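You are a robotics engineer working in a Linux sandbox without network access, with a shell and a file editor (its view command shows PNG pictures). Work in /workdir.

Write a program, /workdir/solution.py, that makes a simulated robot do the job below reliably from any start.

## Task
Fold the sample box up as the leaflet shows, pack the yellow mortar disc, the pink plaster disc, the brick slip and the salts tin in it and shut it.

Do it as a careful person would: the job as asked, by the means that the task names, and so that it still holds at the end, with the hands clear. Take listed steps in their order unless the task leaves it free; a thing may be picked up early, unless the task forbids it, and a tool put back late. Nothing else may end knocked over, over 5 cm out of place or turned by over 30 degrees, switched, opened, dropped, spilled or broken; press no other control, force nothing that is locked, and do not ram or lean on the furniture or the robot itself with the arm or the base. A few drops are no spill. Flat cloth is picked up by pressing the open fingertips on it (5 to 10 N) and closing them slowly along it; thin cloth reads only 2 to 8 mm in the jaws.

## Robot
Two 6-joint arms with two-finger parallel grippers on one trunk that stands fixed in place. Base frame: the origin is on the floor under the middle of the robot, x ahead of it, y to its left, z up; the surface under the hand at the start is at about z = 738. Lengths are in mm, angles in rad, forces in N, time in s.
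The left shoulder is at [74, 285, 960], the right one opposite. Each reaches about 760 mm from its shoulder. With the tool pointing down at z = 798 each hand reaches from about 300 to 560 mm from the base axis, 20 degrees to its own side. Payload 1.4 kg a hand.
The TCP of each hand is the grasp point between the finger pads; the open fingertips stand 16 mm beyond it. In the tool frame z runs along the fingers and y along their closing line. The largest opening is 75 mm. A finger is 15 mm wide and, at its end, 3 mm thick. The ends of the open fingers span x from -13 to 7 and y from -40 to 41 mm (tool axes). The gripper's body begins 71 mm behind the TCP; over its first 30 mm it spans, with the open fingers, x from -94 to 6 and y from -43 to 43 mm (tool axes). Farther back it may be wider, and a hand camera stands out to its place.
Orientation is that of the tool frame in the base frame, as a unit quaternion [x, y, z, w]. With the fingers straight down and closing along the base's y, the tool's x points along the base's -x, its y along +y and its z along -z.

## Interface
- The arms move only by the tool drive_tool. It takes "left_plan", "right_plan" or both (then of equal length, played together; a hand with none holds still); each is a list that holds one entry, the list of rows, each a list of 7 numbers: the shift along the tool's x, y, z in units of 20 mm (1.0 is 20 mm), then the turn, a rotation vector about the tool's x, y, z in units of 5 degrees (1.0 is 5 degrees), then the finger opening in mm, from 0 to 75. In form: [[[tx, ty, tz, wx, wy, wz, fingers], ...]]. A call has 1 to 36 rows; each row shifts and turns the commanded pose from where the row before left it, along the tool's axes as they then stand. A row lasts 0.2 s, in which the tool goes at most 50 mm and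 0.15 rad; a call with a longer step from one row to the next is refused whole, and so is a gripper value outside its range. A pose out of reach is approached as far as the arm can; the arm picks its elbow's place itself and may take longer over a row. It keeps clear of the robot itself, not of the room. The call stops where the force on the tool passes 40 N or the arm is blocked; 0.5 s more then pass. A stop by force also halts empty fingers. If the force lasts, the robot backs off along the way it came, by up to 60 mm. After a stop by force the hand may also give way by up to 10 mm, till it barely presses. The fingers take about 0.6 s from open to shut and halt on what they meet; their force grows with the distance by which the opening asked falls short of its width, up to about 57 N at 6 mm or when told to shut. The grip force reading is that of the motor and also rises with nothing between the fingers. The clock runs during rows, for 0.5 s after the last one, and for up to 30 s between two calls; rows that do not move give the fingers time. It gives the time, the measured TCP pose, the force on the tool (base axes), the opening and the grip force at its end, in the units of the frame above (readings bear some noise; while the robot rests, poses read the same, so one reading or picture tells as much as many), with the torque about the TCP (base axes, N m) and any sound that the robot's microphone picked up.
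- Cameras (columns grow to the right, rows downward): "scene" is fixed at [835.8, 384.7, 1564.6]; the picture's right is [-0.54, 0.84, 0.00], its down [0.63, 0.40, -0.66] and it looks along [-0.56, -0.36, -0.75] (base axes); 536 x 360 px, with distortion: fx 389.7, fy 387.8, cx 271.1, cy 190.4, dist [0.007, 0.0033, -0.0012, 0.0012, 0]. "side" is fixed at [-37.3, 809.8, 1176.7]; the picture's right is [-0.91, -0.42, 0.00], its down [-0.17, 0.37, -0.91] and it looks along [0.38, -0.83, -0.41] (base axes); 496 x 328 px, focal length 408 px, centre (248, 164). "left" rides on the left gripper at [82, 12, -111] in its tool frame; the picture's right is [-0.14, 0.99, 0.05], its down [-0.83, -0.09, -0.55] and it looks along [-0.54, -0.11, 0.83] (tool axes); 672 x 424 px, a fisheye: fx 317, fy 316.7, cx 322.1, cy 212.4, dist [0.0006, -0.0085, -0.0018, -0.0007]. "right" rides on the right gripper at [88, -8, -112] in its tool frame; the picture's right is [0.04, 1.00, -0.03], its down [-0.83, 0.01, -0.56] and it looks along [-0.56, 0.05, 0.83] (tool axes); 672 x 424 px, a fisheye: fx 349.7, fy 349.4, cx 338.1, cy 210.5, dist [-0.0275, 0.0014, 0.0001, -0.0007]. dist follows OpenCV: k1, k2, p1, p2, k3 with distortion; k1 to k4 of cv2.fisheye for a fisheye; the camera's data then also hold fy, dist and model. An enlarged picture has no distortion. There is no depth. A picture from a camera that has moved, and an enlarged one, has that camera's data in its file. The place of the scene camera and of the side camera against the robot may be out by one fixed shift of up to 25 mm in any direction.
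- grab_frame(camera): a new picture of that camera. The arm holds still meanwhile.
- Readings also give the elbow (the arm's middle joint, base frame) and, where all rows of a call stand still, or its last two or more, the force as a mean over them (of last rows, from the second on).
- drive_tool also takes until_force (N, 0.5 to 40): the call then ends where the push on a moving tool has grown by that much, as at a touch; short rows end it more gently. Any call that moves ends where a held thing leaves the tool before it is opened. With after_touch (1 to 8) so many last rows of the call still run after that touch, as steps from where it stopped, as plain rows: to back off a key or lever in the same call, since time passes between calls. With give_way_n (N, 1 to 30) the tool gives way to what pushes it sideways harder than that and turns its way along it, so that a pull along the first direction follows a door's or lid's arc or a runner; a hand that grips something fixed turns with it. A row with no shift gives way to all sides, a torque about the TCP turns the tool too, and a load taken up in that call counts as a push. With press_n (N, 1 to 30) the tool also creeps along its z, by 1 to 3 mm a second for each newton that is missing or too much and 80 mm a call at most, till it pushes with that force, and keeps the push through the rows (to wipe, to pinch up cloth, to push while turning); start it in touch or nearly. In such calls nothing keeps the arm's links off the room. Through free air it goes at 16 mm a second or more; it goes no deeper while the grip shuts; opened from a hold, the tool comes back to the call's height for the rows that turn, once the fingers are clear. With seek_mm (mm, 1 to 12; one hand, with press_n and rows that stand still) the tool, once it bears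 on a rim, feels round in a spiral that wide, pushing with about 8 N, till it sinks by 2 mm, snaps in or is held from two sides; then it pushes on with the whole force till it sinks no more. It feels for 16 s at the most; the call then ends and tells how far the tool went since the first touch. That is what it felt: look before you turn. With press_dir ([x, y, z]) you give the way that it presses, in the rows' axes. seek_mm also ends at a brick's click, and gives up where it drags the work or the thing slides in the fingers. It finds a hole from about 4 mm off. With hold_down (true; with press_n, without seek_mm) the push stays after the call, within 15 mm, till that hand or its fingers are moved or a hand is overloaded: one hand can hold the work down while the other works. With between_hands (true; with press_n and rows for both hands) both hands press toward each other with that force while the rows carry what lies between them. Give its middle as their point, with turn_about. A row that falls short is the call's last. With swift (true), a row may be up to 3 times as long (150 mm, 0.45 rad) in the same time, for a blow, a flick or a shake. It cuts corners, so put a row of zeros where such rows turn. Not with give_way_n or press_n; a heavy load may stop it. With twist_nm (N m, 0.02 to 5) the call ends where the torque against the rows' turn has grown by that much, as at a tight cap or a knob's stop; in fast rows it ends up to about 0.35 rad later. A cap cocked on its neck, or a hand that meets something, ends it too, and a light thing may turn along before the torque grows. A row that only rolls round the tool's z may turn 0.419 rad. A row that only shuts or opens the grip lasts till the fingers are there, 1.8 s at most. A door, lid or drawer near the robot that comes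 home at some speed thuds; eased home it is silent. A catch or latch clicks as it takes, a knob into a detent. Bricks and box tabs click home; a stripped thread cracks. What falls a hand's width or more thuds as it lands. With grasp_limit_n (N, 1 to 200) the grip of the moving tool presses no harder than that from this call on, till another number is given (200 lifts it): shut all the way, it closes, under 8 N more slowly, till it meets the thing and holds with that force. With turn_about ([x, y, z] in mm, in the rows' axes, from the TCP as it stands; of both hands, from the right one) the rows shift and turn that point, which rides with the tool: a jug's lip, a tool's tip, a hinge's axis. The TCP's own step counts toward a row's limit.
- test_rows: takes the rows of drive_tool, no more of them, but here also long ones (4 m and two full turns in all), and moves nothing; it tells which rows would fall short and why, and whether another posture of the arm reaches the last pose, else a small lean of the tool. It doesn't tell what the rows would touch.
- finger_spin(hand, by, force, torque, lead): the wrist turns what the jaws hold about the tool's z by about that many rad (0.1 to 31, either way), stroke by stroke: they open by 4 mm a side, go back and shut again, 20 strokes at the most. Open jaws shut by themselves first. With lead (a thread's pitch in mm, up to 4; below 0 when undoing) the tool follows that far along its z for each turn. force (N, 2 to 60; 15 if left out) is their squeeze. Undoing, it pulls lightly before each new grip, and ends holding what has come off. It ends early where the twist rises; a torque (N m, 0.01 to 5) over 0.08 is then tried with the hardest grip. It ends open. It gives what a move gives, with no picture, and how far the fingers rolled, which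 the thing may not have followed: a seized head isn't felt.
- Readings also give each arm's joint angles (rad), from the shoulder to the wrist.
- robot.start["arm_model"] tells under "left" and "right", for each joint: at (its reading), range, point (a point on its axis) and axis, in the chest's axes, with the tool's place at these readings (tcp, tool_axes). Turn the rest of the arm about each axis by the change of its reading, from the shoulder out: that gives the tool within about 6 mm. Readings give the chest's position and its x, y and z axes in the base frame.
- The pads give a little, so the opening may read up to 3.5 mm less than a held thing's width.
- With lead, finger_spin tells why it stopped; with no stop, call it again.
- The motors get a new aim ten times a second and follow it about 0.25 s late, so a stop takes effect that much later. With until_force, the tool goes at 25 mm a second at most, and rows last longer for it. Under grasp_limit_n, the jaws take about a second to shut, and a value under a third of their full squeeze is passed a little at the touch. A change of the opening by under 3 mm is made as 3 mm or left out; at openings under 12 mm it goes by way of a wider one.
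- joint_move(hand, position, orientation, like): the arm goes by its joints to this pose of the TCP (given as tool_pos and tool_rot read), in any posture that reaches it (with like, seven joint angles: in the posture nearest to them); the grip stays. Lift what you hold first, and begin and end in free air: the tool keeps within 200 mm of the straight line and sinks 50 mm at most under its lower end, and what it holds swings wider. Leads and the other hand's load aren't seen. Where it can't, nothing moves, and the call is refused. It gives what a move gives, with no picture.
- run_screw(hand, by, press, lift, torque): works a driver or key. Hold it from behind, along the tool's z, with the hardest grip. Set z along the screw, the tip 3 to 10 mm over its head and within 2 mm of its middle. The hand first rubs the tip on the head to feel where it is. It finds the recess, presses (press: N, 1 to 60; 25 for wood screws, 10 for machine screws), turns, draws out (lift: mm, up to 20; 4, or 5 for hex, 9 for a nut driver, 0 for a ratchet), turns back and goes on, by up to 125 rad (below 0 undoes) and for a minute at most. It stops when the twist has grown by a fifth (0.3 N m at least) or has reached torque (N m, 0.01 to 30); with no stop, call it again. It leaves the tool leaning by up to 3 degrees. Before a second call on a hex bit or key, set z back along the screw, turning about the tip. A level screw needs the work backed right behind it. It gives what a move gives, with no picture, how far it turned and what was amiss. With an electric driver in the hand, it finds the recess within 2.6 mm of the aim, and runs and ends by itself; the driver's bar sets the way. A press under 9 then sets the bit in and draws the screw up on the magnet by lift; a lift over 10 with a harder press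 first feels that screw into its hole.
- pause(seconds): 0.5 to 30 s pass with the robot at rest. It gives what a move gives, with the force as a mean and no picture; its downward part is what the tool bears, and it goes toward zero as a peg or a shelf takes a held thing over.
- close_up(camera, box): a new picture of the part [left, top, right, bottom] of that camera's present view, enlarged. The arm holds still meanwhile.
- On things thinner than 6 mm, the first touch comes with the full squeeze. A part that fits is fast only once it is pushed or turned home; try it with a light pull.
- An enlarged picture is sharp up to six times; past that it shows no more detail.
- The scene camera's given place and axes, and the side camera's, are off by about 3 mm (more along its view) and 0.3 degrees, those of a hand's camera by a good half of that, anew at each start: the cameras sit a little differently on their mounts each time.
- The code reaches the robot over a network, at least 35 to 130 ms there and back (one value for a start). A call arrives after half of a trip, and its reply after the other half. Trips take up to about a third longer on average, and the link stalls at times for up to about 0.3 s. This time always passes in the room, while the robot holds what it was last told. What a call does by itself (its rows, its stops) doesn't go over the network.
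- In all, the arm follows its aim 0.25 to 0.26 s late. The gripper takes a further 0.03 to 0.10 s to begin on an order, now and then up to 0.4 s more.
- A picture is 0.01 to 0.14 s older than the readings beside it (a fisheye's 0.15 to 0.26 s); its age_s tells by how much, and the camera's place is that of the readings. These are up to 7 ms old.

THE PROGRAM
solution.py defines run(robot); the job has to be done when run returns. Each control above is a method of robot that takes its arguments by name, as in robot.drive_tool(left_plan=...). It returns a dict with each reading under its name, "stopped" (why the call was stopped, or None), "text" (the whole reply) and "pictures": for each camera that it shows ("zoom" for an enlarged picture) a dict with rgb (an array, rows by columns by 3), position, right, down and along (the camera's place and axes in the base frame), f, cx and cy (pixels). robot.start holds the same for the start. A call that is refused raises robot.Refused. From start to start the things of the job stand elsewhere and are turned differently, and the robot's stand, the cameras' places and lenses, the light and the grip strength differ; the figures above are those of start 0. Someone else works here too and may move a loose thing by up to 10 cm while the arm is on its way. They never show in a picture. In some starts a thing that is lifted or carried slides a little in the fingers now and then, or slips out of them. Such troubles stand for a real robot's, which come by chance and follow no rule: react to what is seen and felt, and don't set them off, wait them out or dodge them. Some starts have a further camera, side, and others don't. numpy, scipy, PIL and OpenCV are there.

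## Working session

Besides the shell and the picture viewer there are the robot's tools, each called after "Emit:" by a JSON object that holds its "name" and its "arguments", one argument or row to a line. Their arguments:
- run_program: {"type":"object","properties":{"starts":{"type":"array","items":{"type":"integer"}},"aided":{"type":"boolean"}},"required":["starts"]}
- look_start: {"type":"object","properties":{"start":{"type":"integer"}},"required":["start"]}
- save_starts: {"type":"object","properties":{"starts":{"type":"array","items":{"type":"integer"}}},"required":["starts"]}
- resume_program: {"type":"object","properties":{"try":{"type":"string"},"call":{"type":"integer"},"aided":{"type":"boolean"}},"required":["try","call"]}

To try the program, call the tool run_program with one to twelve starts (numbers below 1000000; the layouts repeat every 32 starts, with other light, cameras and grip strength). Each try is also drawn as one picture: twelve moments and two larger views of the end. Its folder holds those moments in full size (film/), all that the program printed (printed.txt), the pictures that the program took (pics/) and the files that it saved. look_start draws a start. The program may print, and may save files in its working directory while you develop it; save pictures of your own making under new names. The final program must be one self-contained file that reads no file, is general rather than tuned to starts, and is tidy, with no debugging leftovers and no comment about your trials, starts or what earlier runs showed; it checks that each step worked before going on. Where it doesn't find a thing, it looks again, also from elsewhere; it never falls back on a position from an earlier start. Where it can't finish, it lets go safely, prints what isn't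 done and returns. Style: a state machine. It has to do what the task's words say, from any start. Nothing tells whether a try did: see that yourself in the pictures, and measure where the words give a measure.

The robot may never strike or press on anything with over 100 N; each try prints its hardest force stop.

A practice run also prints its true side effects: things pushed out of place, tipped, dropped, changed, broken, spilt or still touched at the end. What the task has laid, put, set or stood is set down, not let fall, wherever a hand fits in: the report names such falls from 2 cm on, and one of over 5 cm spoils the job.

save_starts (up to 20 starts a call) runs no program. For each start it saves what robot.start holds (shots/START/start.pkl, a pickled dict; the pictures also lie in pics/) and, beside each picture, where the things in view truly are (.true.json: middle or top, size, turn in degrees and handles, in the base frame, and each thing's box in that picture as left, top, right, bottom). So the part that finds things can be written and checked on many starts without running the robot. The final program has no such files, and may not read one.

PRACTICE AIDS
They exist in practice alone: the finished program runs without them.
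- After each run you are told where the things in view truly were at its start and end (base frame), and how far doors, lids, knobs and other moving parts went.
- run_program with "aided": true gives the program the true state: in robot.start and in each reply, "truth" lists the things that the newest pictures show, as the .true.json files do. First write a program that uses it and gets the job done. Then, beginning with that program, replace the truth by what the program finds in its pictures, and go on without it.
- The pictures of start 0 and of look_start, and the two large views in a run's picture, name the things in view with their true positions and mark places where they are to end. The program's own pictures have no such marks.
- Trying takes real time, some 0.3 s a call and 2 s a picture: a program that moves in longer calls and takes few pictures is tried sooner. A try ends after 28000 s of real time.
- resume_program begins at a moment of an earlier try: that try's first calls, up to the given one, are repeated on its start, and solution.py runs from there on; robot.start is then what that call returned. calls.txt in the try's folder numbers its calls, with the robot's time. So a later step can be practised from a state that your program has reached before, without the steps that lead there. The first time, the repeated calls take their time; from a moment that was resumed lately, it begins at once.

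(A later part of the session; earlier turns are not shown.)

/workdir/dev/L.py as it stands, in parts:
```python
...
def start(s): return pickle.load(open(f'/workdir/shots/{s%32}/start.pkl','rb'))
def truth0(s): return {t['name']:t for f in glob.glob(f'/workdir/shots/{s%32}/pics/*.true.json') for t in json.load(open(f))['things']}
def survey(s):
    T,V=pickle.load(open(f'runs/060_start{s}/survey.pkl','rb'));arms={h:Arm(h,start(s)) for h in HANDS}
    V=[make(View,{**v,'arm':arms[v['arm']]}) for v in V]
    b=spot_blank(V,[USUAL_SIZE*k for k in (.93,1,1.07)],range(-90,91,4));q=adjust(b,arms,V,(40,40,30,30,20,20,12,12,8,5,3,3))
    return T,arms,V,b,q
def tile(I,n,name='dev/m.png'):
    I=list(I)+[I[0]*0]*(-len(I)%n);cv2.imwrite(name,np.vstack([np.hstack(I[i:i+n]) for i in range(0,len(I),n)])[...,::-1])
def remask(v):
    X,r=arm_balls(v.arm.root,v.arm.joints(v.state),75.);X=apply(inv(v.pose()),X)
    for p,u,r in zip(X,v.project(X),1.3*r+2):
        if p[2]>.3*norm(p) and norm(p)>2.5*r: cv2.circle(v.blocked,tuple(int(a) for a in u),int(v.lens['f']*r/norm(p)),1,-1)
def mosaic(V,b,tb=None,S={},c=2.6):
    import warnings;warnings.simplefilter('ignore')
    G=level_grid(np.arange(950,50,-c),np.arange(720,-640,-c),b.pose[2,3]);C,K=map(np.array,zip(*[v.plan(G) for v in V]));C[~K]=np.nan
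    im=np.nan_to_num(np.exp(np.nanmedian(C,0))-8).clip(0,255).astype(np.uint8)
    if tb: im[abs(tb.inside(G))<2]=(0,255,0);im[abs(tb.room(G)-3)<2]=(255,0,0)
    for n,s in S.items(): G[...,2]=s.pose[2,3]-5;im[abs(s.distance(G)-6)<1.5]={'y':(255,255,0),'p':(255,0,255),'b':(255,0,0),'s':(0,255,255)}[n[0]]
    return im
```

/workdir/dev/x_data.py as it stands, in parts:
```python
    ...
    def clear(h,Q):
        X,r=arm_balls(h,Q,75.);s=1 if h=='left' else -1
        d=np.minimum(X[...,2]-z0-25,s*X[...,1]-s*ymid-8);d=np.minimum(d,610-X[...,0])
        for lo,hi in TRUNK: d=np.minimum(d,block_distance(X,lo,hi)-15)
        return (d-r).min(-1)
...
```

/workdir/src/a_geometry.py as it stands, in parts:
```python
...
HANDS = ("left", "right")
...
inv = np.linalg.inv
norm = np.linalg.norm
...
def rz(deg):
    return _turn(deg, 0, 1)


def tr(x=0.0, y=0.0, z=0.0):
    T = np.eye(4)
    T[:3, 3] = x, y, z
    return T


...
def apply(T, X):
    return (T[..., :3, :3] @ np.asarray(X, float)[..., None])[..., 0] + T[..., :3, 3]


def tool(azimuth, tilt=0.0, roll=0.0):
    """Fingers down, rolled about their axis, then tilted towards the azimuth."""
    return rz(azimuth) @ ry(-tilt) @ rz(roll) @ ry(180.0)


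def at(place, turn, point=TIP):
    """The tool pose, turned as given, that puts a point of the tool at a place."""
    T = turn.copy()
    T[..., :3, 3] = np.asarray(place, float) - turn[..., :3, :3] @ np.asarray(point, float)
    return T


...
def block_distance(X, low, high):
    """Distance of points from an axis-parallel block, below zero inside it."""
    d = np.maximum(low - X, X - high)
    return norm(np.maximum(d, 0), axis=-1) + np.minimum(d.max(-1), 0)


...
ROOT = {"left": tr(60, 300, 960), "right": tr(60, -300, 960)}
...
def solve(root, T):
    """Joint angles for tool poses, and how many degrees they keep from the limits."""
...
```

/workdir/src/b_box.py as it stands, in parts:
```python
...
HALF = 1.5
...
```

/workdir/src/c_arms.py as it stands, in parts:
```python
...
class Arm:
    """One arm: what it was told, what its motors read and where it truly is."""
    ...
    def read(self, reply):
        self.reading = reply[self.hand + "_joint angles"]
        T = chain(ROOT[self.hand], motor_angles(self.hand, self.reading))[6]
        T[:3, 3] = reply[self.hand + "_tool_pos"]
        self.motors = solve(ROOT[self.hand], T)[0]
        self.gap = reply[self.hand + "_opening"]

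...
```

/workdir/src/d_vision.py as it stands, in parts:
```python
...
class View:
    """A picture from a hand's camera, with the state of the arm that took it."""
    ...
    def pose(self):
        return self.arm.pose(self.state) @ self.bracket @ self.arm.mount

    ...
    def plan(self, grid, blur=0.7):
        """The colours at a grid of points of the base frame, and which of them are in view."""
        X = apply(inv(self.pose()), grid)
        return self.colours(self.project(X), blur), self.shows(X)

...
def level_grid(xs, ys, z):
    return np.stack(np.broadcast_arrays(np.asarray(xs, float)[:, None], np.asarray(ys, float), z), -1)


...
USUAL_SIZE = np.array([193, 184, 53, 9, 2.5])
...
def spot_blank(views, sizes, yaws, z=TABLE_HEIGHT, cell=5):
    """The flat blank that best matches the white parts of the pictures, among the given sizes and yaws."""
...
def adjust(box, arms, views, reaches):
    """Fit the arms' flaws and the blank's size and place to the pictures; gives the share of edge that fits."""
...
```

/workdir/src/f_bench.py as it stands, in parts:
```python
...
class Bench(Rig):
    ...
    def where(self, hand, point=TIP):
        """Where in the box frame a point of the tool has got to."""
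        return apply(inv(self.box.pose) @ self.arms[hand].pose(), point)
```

View /workdir/dev/m.png

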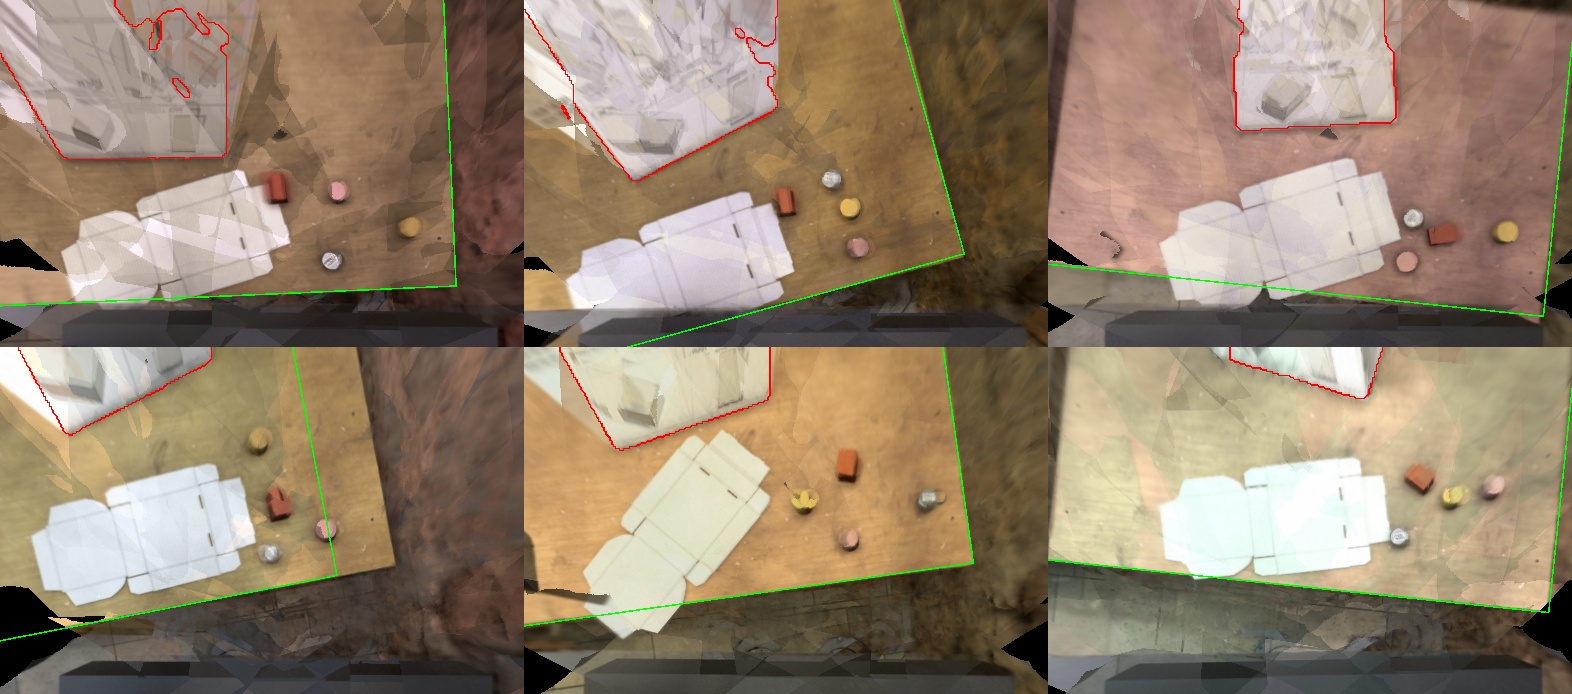

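View /workdir/dev/m2.png

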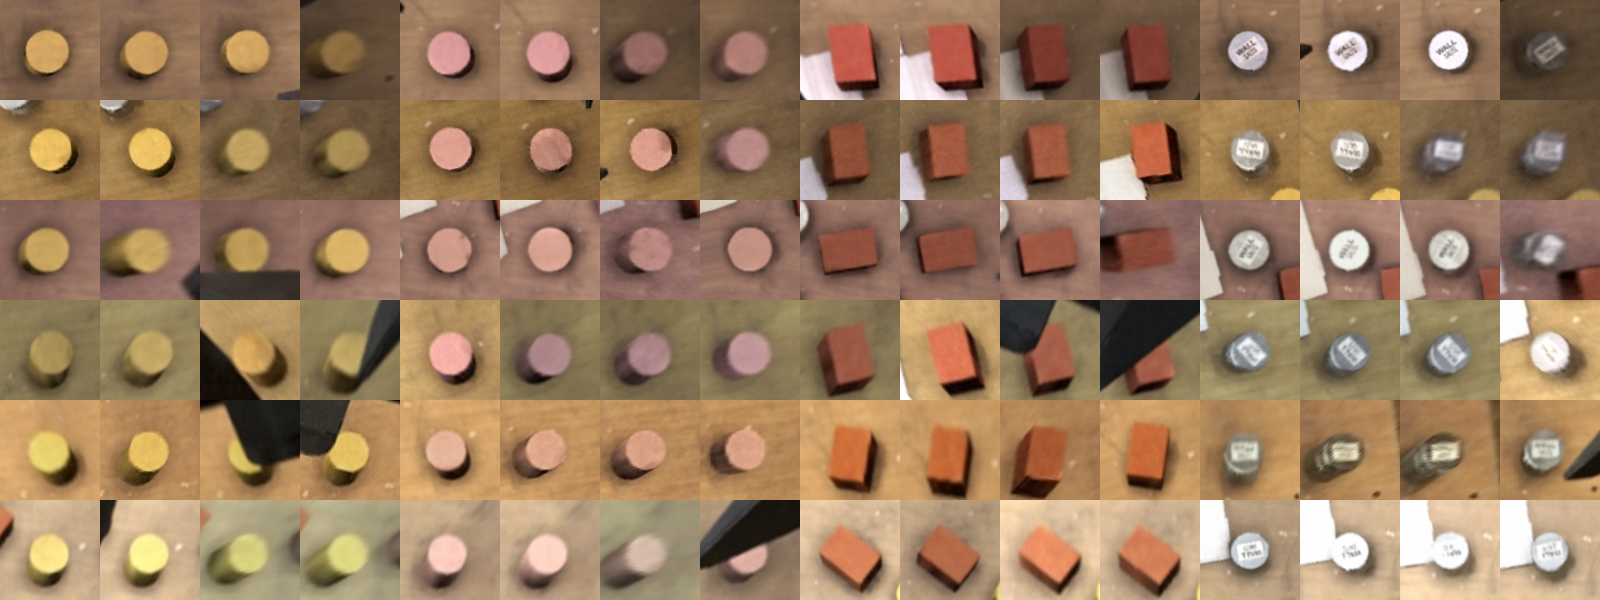

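```bash
cd /workdir && cat > src/e_things.py <<'EOF'
# --------------------------------------------------------------------------
# The table and the samples on it
# --------------------------------------------------------------------------

def tint(colours):
    """Red and blue against green, from logarithms: the same in light and in shade."""
    return colours[..., ::2] - colours[..., 1:2]


def slopes(colours, seen):
    """The gradient of each colour as a complex number; zero beside what isn't seen."""
    down, right = np.gradient(colours, axis=(0, 1))
    return (down + 1j * right) * cv2.erode(seen.astype(np.uint8), np.ones((3, 3)))[..., None]


class Table:
    """The table's near and right edges, and what stands on it behind the blank."""
    CELL, TALL = 5, 290
    XS, YS = np.arange(100, 950, CELL), np.arange(-750, 800, CELL)

    def __init__(self, views, box):
        self.z = box.pose[2, 3] - HALF
        grid = level_grid(self.XS, self.YS, self.z)
        from_card = box.distance(apply(inv(box.pose), grid))
        looks = bare = brightening = 0
        for hand in HANDS:
            plans = [view.plan(grid, 1.5) for view in views if view.arm.hand == hand]
            top = np.median(np.vstack([colours[seen & (abs(from_card - 60) < 45)] for colours, seen in plans]), 0)
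            for colours, seen in plans:
                looks = looks + seen
                bare = bare + (seen & (norm(tint(colours - top), axis=-1) < 0.11) & (colours[..., 2] < top[2] + 0.3)
                               | seen & ((colours - top) @ (1, 0, -1) > 0))
                slope = slopes(colours, seen & (from_card > 10)).mean(-1)
                brightening = brightening + slope * abs(slope) / (abs(slope) ** 2 + 0.05 ** 2)
        self.edges = self.find_edges(grid[..., :2], brightening)
        strange = (bare < 0.3 * looks + 0.1) & (from_card > 8) & (self.inside(grid) > 60) & (grid[..., 0] > 420)
        strange = cv2.morphologyEx(cv2.medianBlur(strange.astype(np.uint8), 5), cv2.MORPH_CLOSE, np.ones((3, 3)))
        core = cv2.morphologyEx(strange, cv2.MORPH_OPEN, cv2.getStructuringElement(cv2.MORPH_ELLIPSE, (21, 21)))
        standing = strange & (cv2.distanceTransform(1 - core, cv2.DIST_L2, 5) < 7)
        self.free = self.CELL * np.minimum(cv2.distanceTransform(1 - standing, cv2.DIST_L2, 5), 200)

    @staticmethod
    def find_edges(places, brightening):
        """The two lines at right angles across which it gets brighter most: rows of inward normal and offset."""
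        best, edges = -np.inf, None
        for yaw in np.arange(-25, 25.1, 0.5):
            normals, total, offsets = rz(yaw)[:2, :2].T, 0, []
            for normal, part in zip(normals, (places[..., 0] < 450, places[..., 1] < -150)):
                votes, bounds = np.histogram(places[part] @ normal, 400, (-1000, 1000),
                                             weights=(brightening[part] / complex(*normal)).real)
                votes = votes[1:] + votes[:-1]
                total += votes.max()
                offsets.append(bounds[votes.argmax() + 1])
            if total > best:
                best, edges = total, np.c_[normals, offsets]
        return edges

    def inside(self, X):
        """How far points lie within the table's edges."""
        return (X[..., :2] @ self.edges[:, :2].T - self.edges[:, 2]).min(-1)

    def room(self, X):
        """How far points are from what stands on the table."""
        cells = (X[..., :2] - (self.XS[0], self.YS[0])) / self.CELL
        beside = map_coordinates(self.free, np.moveaxis(cells, -1, 0), order=1, mode="nearest")
        return np.hypot(beside, np.maximum(X[..., 2] - self.z - self.TALL, 0))


BRICK = "brick slip"
TINTS = {"yellow mortar disc": (0.15, -0.5), "pink plaster disc": (0.25, -0.05), BRICK: (0.58, -0.3), "salts tin": (0, 0)}
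SAMPLE_HEIGHT = 18.5


class Sample(namedtuple("Sample", "pose half radius")):
    """A flat block with rounded corners; its pose lies in the middle of its top."""

    def distance(self, X):
        Y = apply(inv(self.pose), X)
        beside = block_distance(Y[..., :2], -self.half, self.half) - self.radius
        return np.where(Y[..., 2] > 0, np.hypot(np.maximum(beside, 0), Y[..., 2]), beside)

    def outline(self):
        """Points round the top, from its middle, and the normals there, as complex numbers."""
        if self.radius:
            normals = np.exp(2j * np.pi * np.arange(48) / 48)
            return self.radius * normals, normals
        normals = np.repeat([1, 1j, -1, -1j], 12)
        points = normals * (1 + 1j * np.tile(np.linspace(-0.9, 0.9, 12), 4))
        turn = complex(*self.pose[:2, 0])
        return turn * (points.real * self.half[0] + 1j * points.imag * self.half[1]), turn * normals


def find_samples(views, names, low, high, z, cell=1.6):
    """Those of the named samples that the pictures show between two corners, with their tops at height z."""
    grid = level_grid(np.arange(low[0] - 50, high[0] + 50, cell), np.arange(low[1] - 50, high[1] + 50, cell), z)
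    weights, hue, grain = 1e-3, 0, 0
    for view in views:
        colours, seen = view.plan(grid, 1.0)
        weight = seen * (300 / norm(grid - view.pose()[:3, 3], axis=-1)) ** 3
        square = (slopes(colours, seen) ** 2).mean(-1)
        weights, hue = weights + weight, hue + weight[..., None] * (tint(colours) - view.arm.white)
        grain = grain + weight * square / (abs(square) + (0.015 * cell) ** 2)
    hue, grain = hue / weights[..., None], (grain / weights).ravel()
    within = np.pad(np.ones(np.array(grid.shape[:2]) - 2 * int(50 / cell), bool), int(50 / cell))
    found = {}
    for name in names:
        if name == BRICK:
            shapes = [Sample(rz(yaw), k * np.array([32.5, 22.5]), 0) for yaw in range(0, 180, 4) for k in (0.93, 1, 1.07)]
            alike = np.clip((hue[..., 0] - 0.3) / 0.12, 0, 1)
        else:
            shapes = [Sample(np.eye(4), np.zeros(2), radius) for radius in (22.5, 24, 25.5, 27)]
            alike = np.exp(-(((hue - TINTS[name]) / (0.14, 0.24)) ** 2).sum(-1) ** 2)
        alike = cv2.blur(alike * (weights > 0.01), (int(28 / cell),) * 2)
        cells = np.flatnonzero((alike > 0.4) & within)
        best = 0.42
        for shape in shapes if len(cells) else []:
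            points, normals = shape.outline()
            shifts = (np.round(points.real / cell) * grid.shape[1] + np.round(points.imag / cell)).astype(int)
            score = sum((grain[cells + shift] / normal ** 2).real for shift, normal in zip(shifts, normals))
            score *= np.sqrt(alike.flat[cells]) / len(points)
            if score.max() > best:
                best = score.max();SC[name]=best
                found[name] = shape._replace(pose=tr(*grid.reshape(-1, 3)[cells[score.argmax()]]) @ shape.pose)
    return found
SC={}

EOF
cat > dev/t.py <<'EOF'
exec(open('dev/L.py').read());I=[];J=[]
def whites(V,b,arms):
    G=apply(b.pose,level_grid(np.arange(-70,70,5),np.arange(-170,300,5),HALF))
    for h,a in arms.items(): a.white=np.median(np.vstack([tint(c[k]) for c,k in (v.plan(G) for v in V if v.arm is a)]),0)
for s in list(range(32)):
    if s in (1,3,5,10,14,19): T,arms,V,b,q=survey(s);[remask(v) for v in V];tb=Table(V,b)
    else:
        st=start(s);arms={h:Arm(h,st) for h in HANDS};V=[View(st['pictures'][h],h,arms) for h in HANDS];T={};tb=None
        b=spot_blank(V,[USUAL_SIZE*k for k in (.93,1,1.07)],range(-90,91,4));q=adjust(b,arms,V,(40,40,30,30,20,20,12,12,8,5,3,3))
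    whites(V,b,arms);T={**truth0(s),**T};SC.clear();t=time.time()
    S=find_samples(V,TINTS,(150,-560),(780,250),b.pose[2,3]+17);t=time.time()-t
    if tb: I.append(mosaic(V,b,tb,S))
    B=T['sample box'];E=b.pose@inv(tr(*B['centre'])@rz(B['yaw']));o=[]
    for n in TINTS:
        c=apply(E,T[n]['centre']);vis=max(v.plan(level_grid(c[0]+np.arange(-25,26,5),c[1]+np.arange(-25,26,5),c[2]))[1].mean() for v in V)
        o.append('%s %.0f/%.2f'%(n[0],norm(S[n].pose[:2,3]-c[:2]),SC[n]) if n in S else '%s MISS(vis %.1f)'%(n[0],vis))
    print(s,*o,'%.1fs'%t,sep='  ')
tile(I,3)
EOF
python3 dev/t.py 2>&1 | grep -v -i warn
```

```text
0  y 4/0.91  p 3/0.94  b 3/0.82  s 7/0.84  0.5s
1  y 4/0.91  p 5/0.92  b 1/0.77  s 3/0.92  1.3s
2  y 7/0.93  p 7/0.90  b 4/0.71  s 8/0.76  0.5s
3  y 2/0.91  p 2/0.92  b 1/0.79  s 3/0.78  1.2s
4  y 3/0.91  p 3/0.93  b 3/0.80  s 4/0.64  0.4s
5  y 2/0.90  p 1/0.95  b 3/0.80  s 2/0.89  1.2s
6  y 3/0.93  p 3/0.93  b 3/0.79  s 12/0.56  0.4s
7  y 6/0.93  p 5/0.93  b 5/0.75  s 1/0.62  0.4s
8  y 3/0.85  p 4/0.89  b 2/0.79  s 15/0.62  0.4s
9  y 5/0.94  p 7/0.95  b 8/0.80  s 5/0.79  0.5s
10  y 4/0.71  p 4/0.87  b 3/0.59  s 2/0.86  1.4s
11  y MISS(vis 1.0)  p 5/0.91  b 5/0.69  s 568/0.52  0.4s
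12  y 3/0.92  p 1/0.92  b MISS(vis 0.6)  s 1/0.78  0.4s
13  y 2/0.82  p 5/0.60  b 2/0.73  s 9/0.65  0.4s
14  y 2/0.73  p 5/0.87  b 4/0.72  s 8/0.63  1.1s
15  y 1/0.96  p 3/0.91  b 2/0.87  s 387/0.53  0.5s
16  y 1/0.96  p 1/0.95  b 1/0.85  s 6/0.71  0.5s
17  y 2/0.89  p 1/0.96  b 1/0.81  s 2/0.90  0.5s
18  y 3/0.85  p 2/0.90  b MISS(vis 0.6)  s 3/0.85  0.4s
19  y 4/0.77  p 5/0.84  b 5/0.73  s 1/0.74  1.1s
20  y 1/0.94  p 1/0.93  b 2/0.86  s 3/0.94  0.5s
21  y 14/0.89  p 11/0.91  b 11/0.84  s 7/0.87  0.7s
22  y 2/0.87  p 1/0.73  b 3/0.82  s 1/0.81  0.4s
23  y 5/0.94  p 6/0.94  b 6/0.73  s 9/0.75  0.4s
24  y 6/0.96  p 10/0.95  b 8/0.80  s 8/0.78  0.4s
25  y 2/0.91  p 2/0.89  b 2/0.86  s 2/0.89  0.5s
26  y 13/0.60  p 10/0.91  b 15/0.76  s 12/0.85  0.4s
27  y 3/0.91  p 6/0.83  b 4/0.82  s 4/0.91  0.4s
28  y 1/0.88  p 1/0.80  b 2/0.70  s MISS(vis 0.3)  0.4s
29  y 4/0.91  p 3/0.90  b 3/0.79  s 4/0.62  0.4s
30  y 2/0.88  p 3/0.92  b 2/0.82  s 2/0.76  0.4s
31  y 2/0.93  p 3/0.95  b 2/0.83  s 4/0.70  0.4s
```

View /workdir/dev/m.png

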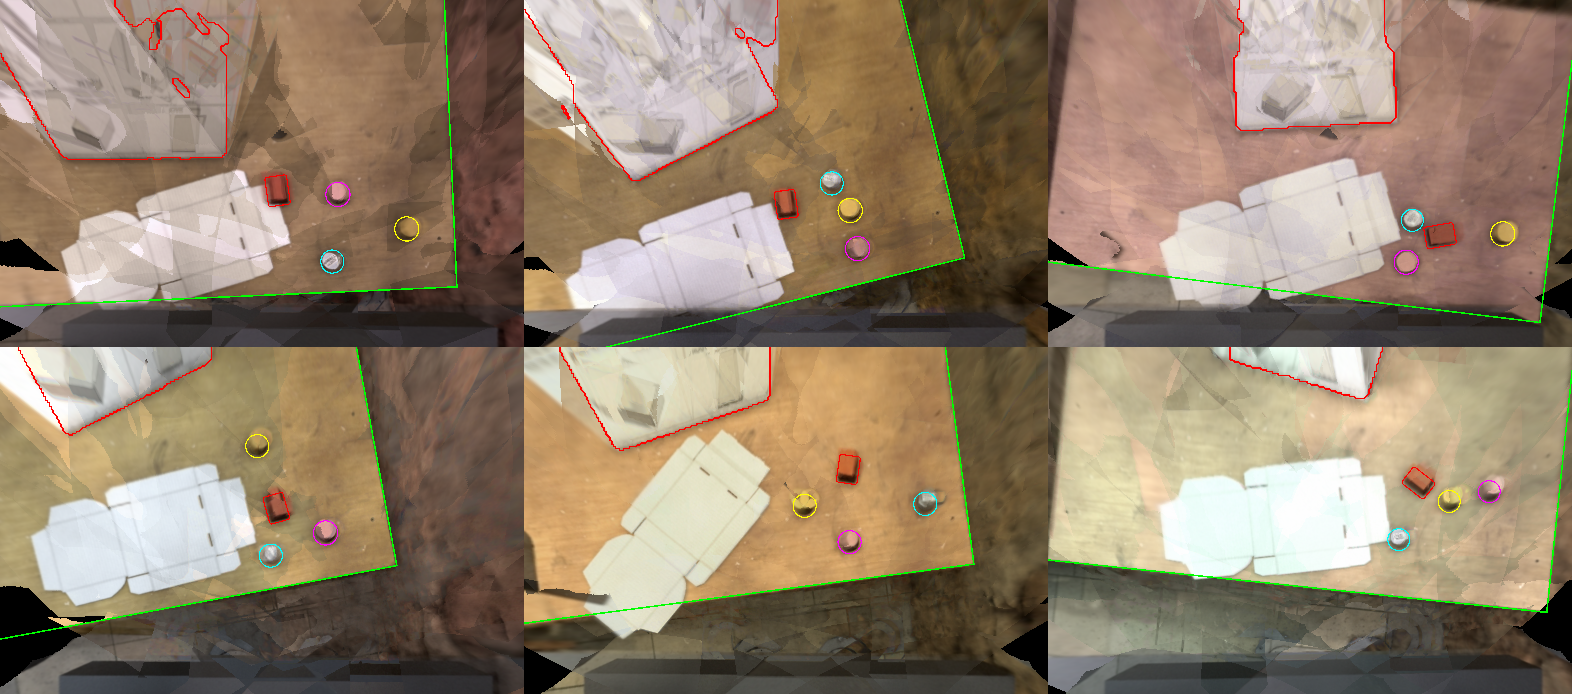

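```bash
cd /workdir && cat > dev/t.py <<'EOF'
exec(open('dev/L.py').read())
for s in range(32):
    T=truth0(s)
    for n in TINTS:
        c=np.array(T[n]['centre']);r=[norm(c[:2]-ROOT[h][:2,3]) for h in HANDS]
        if r[1]>620 or r[1]<240: print(s,n[:5],c[:2].astype(int),np.array(r).astype(int),int(T[n]['yaw']) if n==BRICK else '',end=' | ')
print()
for t in (0,10,20,30,40,46,55,62):
    r=np.arange(100,800,2.);m=solve(ROOT['right'],np.array([at((60+x,-300,748),tool(0,t),(0,0,6)) for x in r]))[1];print(t,r[m>2].min(),r[m>2].max(),end=' | ')
print();print(np.array([[*truth0(s)['sample box']['size'][:2],*[truth0(s)[n]['size'][0] for n in TINTS]] for s in range(0,32,4)]).astype(int).tolist())
EOF
python3 dev/t.py
```

```text
0 pink  [ 247 -174] [509 225]  | 5 pink  [ 269 -212] [553 226]  | 7 salts [545 118] [518 640]  | 8 salts [ 292 -275] [620 233]  | 10 yello [704  51] [690 733]  | 11 salts [ 678 -231] [814 621]  | 17 pink  [ 286 -341] [679 229]  | 20 salts [ 200 -149] [470 205]  | 25 pink  [ 290 -237] [584 238]  | 28 salts [640  63] [626 684]  | 29 pink  [609  36] [609 643]  | 30 pink  [ 296 -291] [636 236]  | 
0 100.0 486.0 | 10 106.0 528.0 | 20 152.0 572.0 | 30 196.0 614.0 | 40 240.0 654.0 | 46 260.0 676.0 | 55 288.0 706.0 | 62 356.0 724.0 | 
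[[194, 178, 46, 46, 67, 48], [180, 182, 49, 49, 62, 50], [177, 202, 50, 50, 61, 46], [213, 173, 49, 49, 61, 46], [203, 167, 47, 47, 68, 52], [208, 181, 50, 50, 70, 47], [210, 171, 49, 49, 67, 50], [175, 181, 50, 50, 69, 54]]
```

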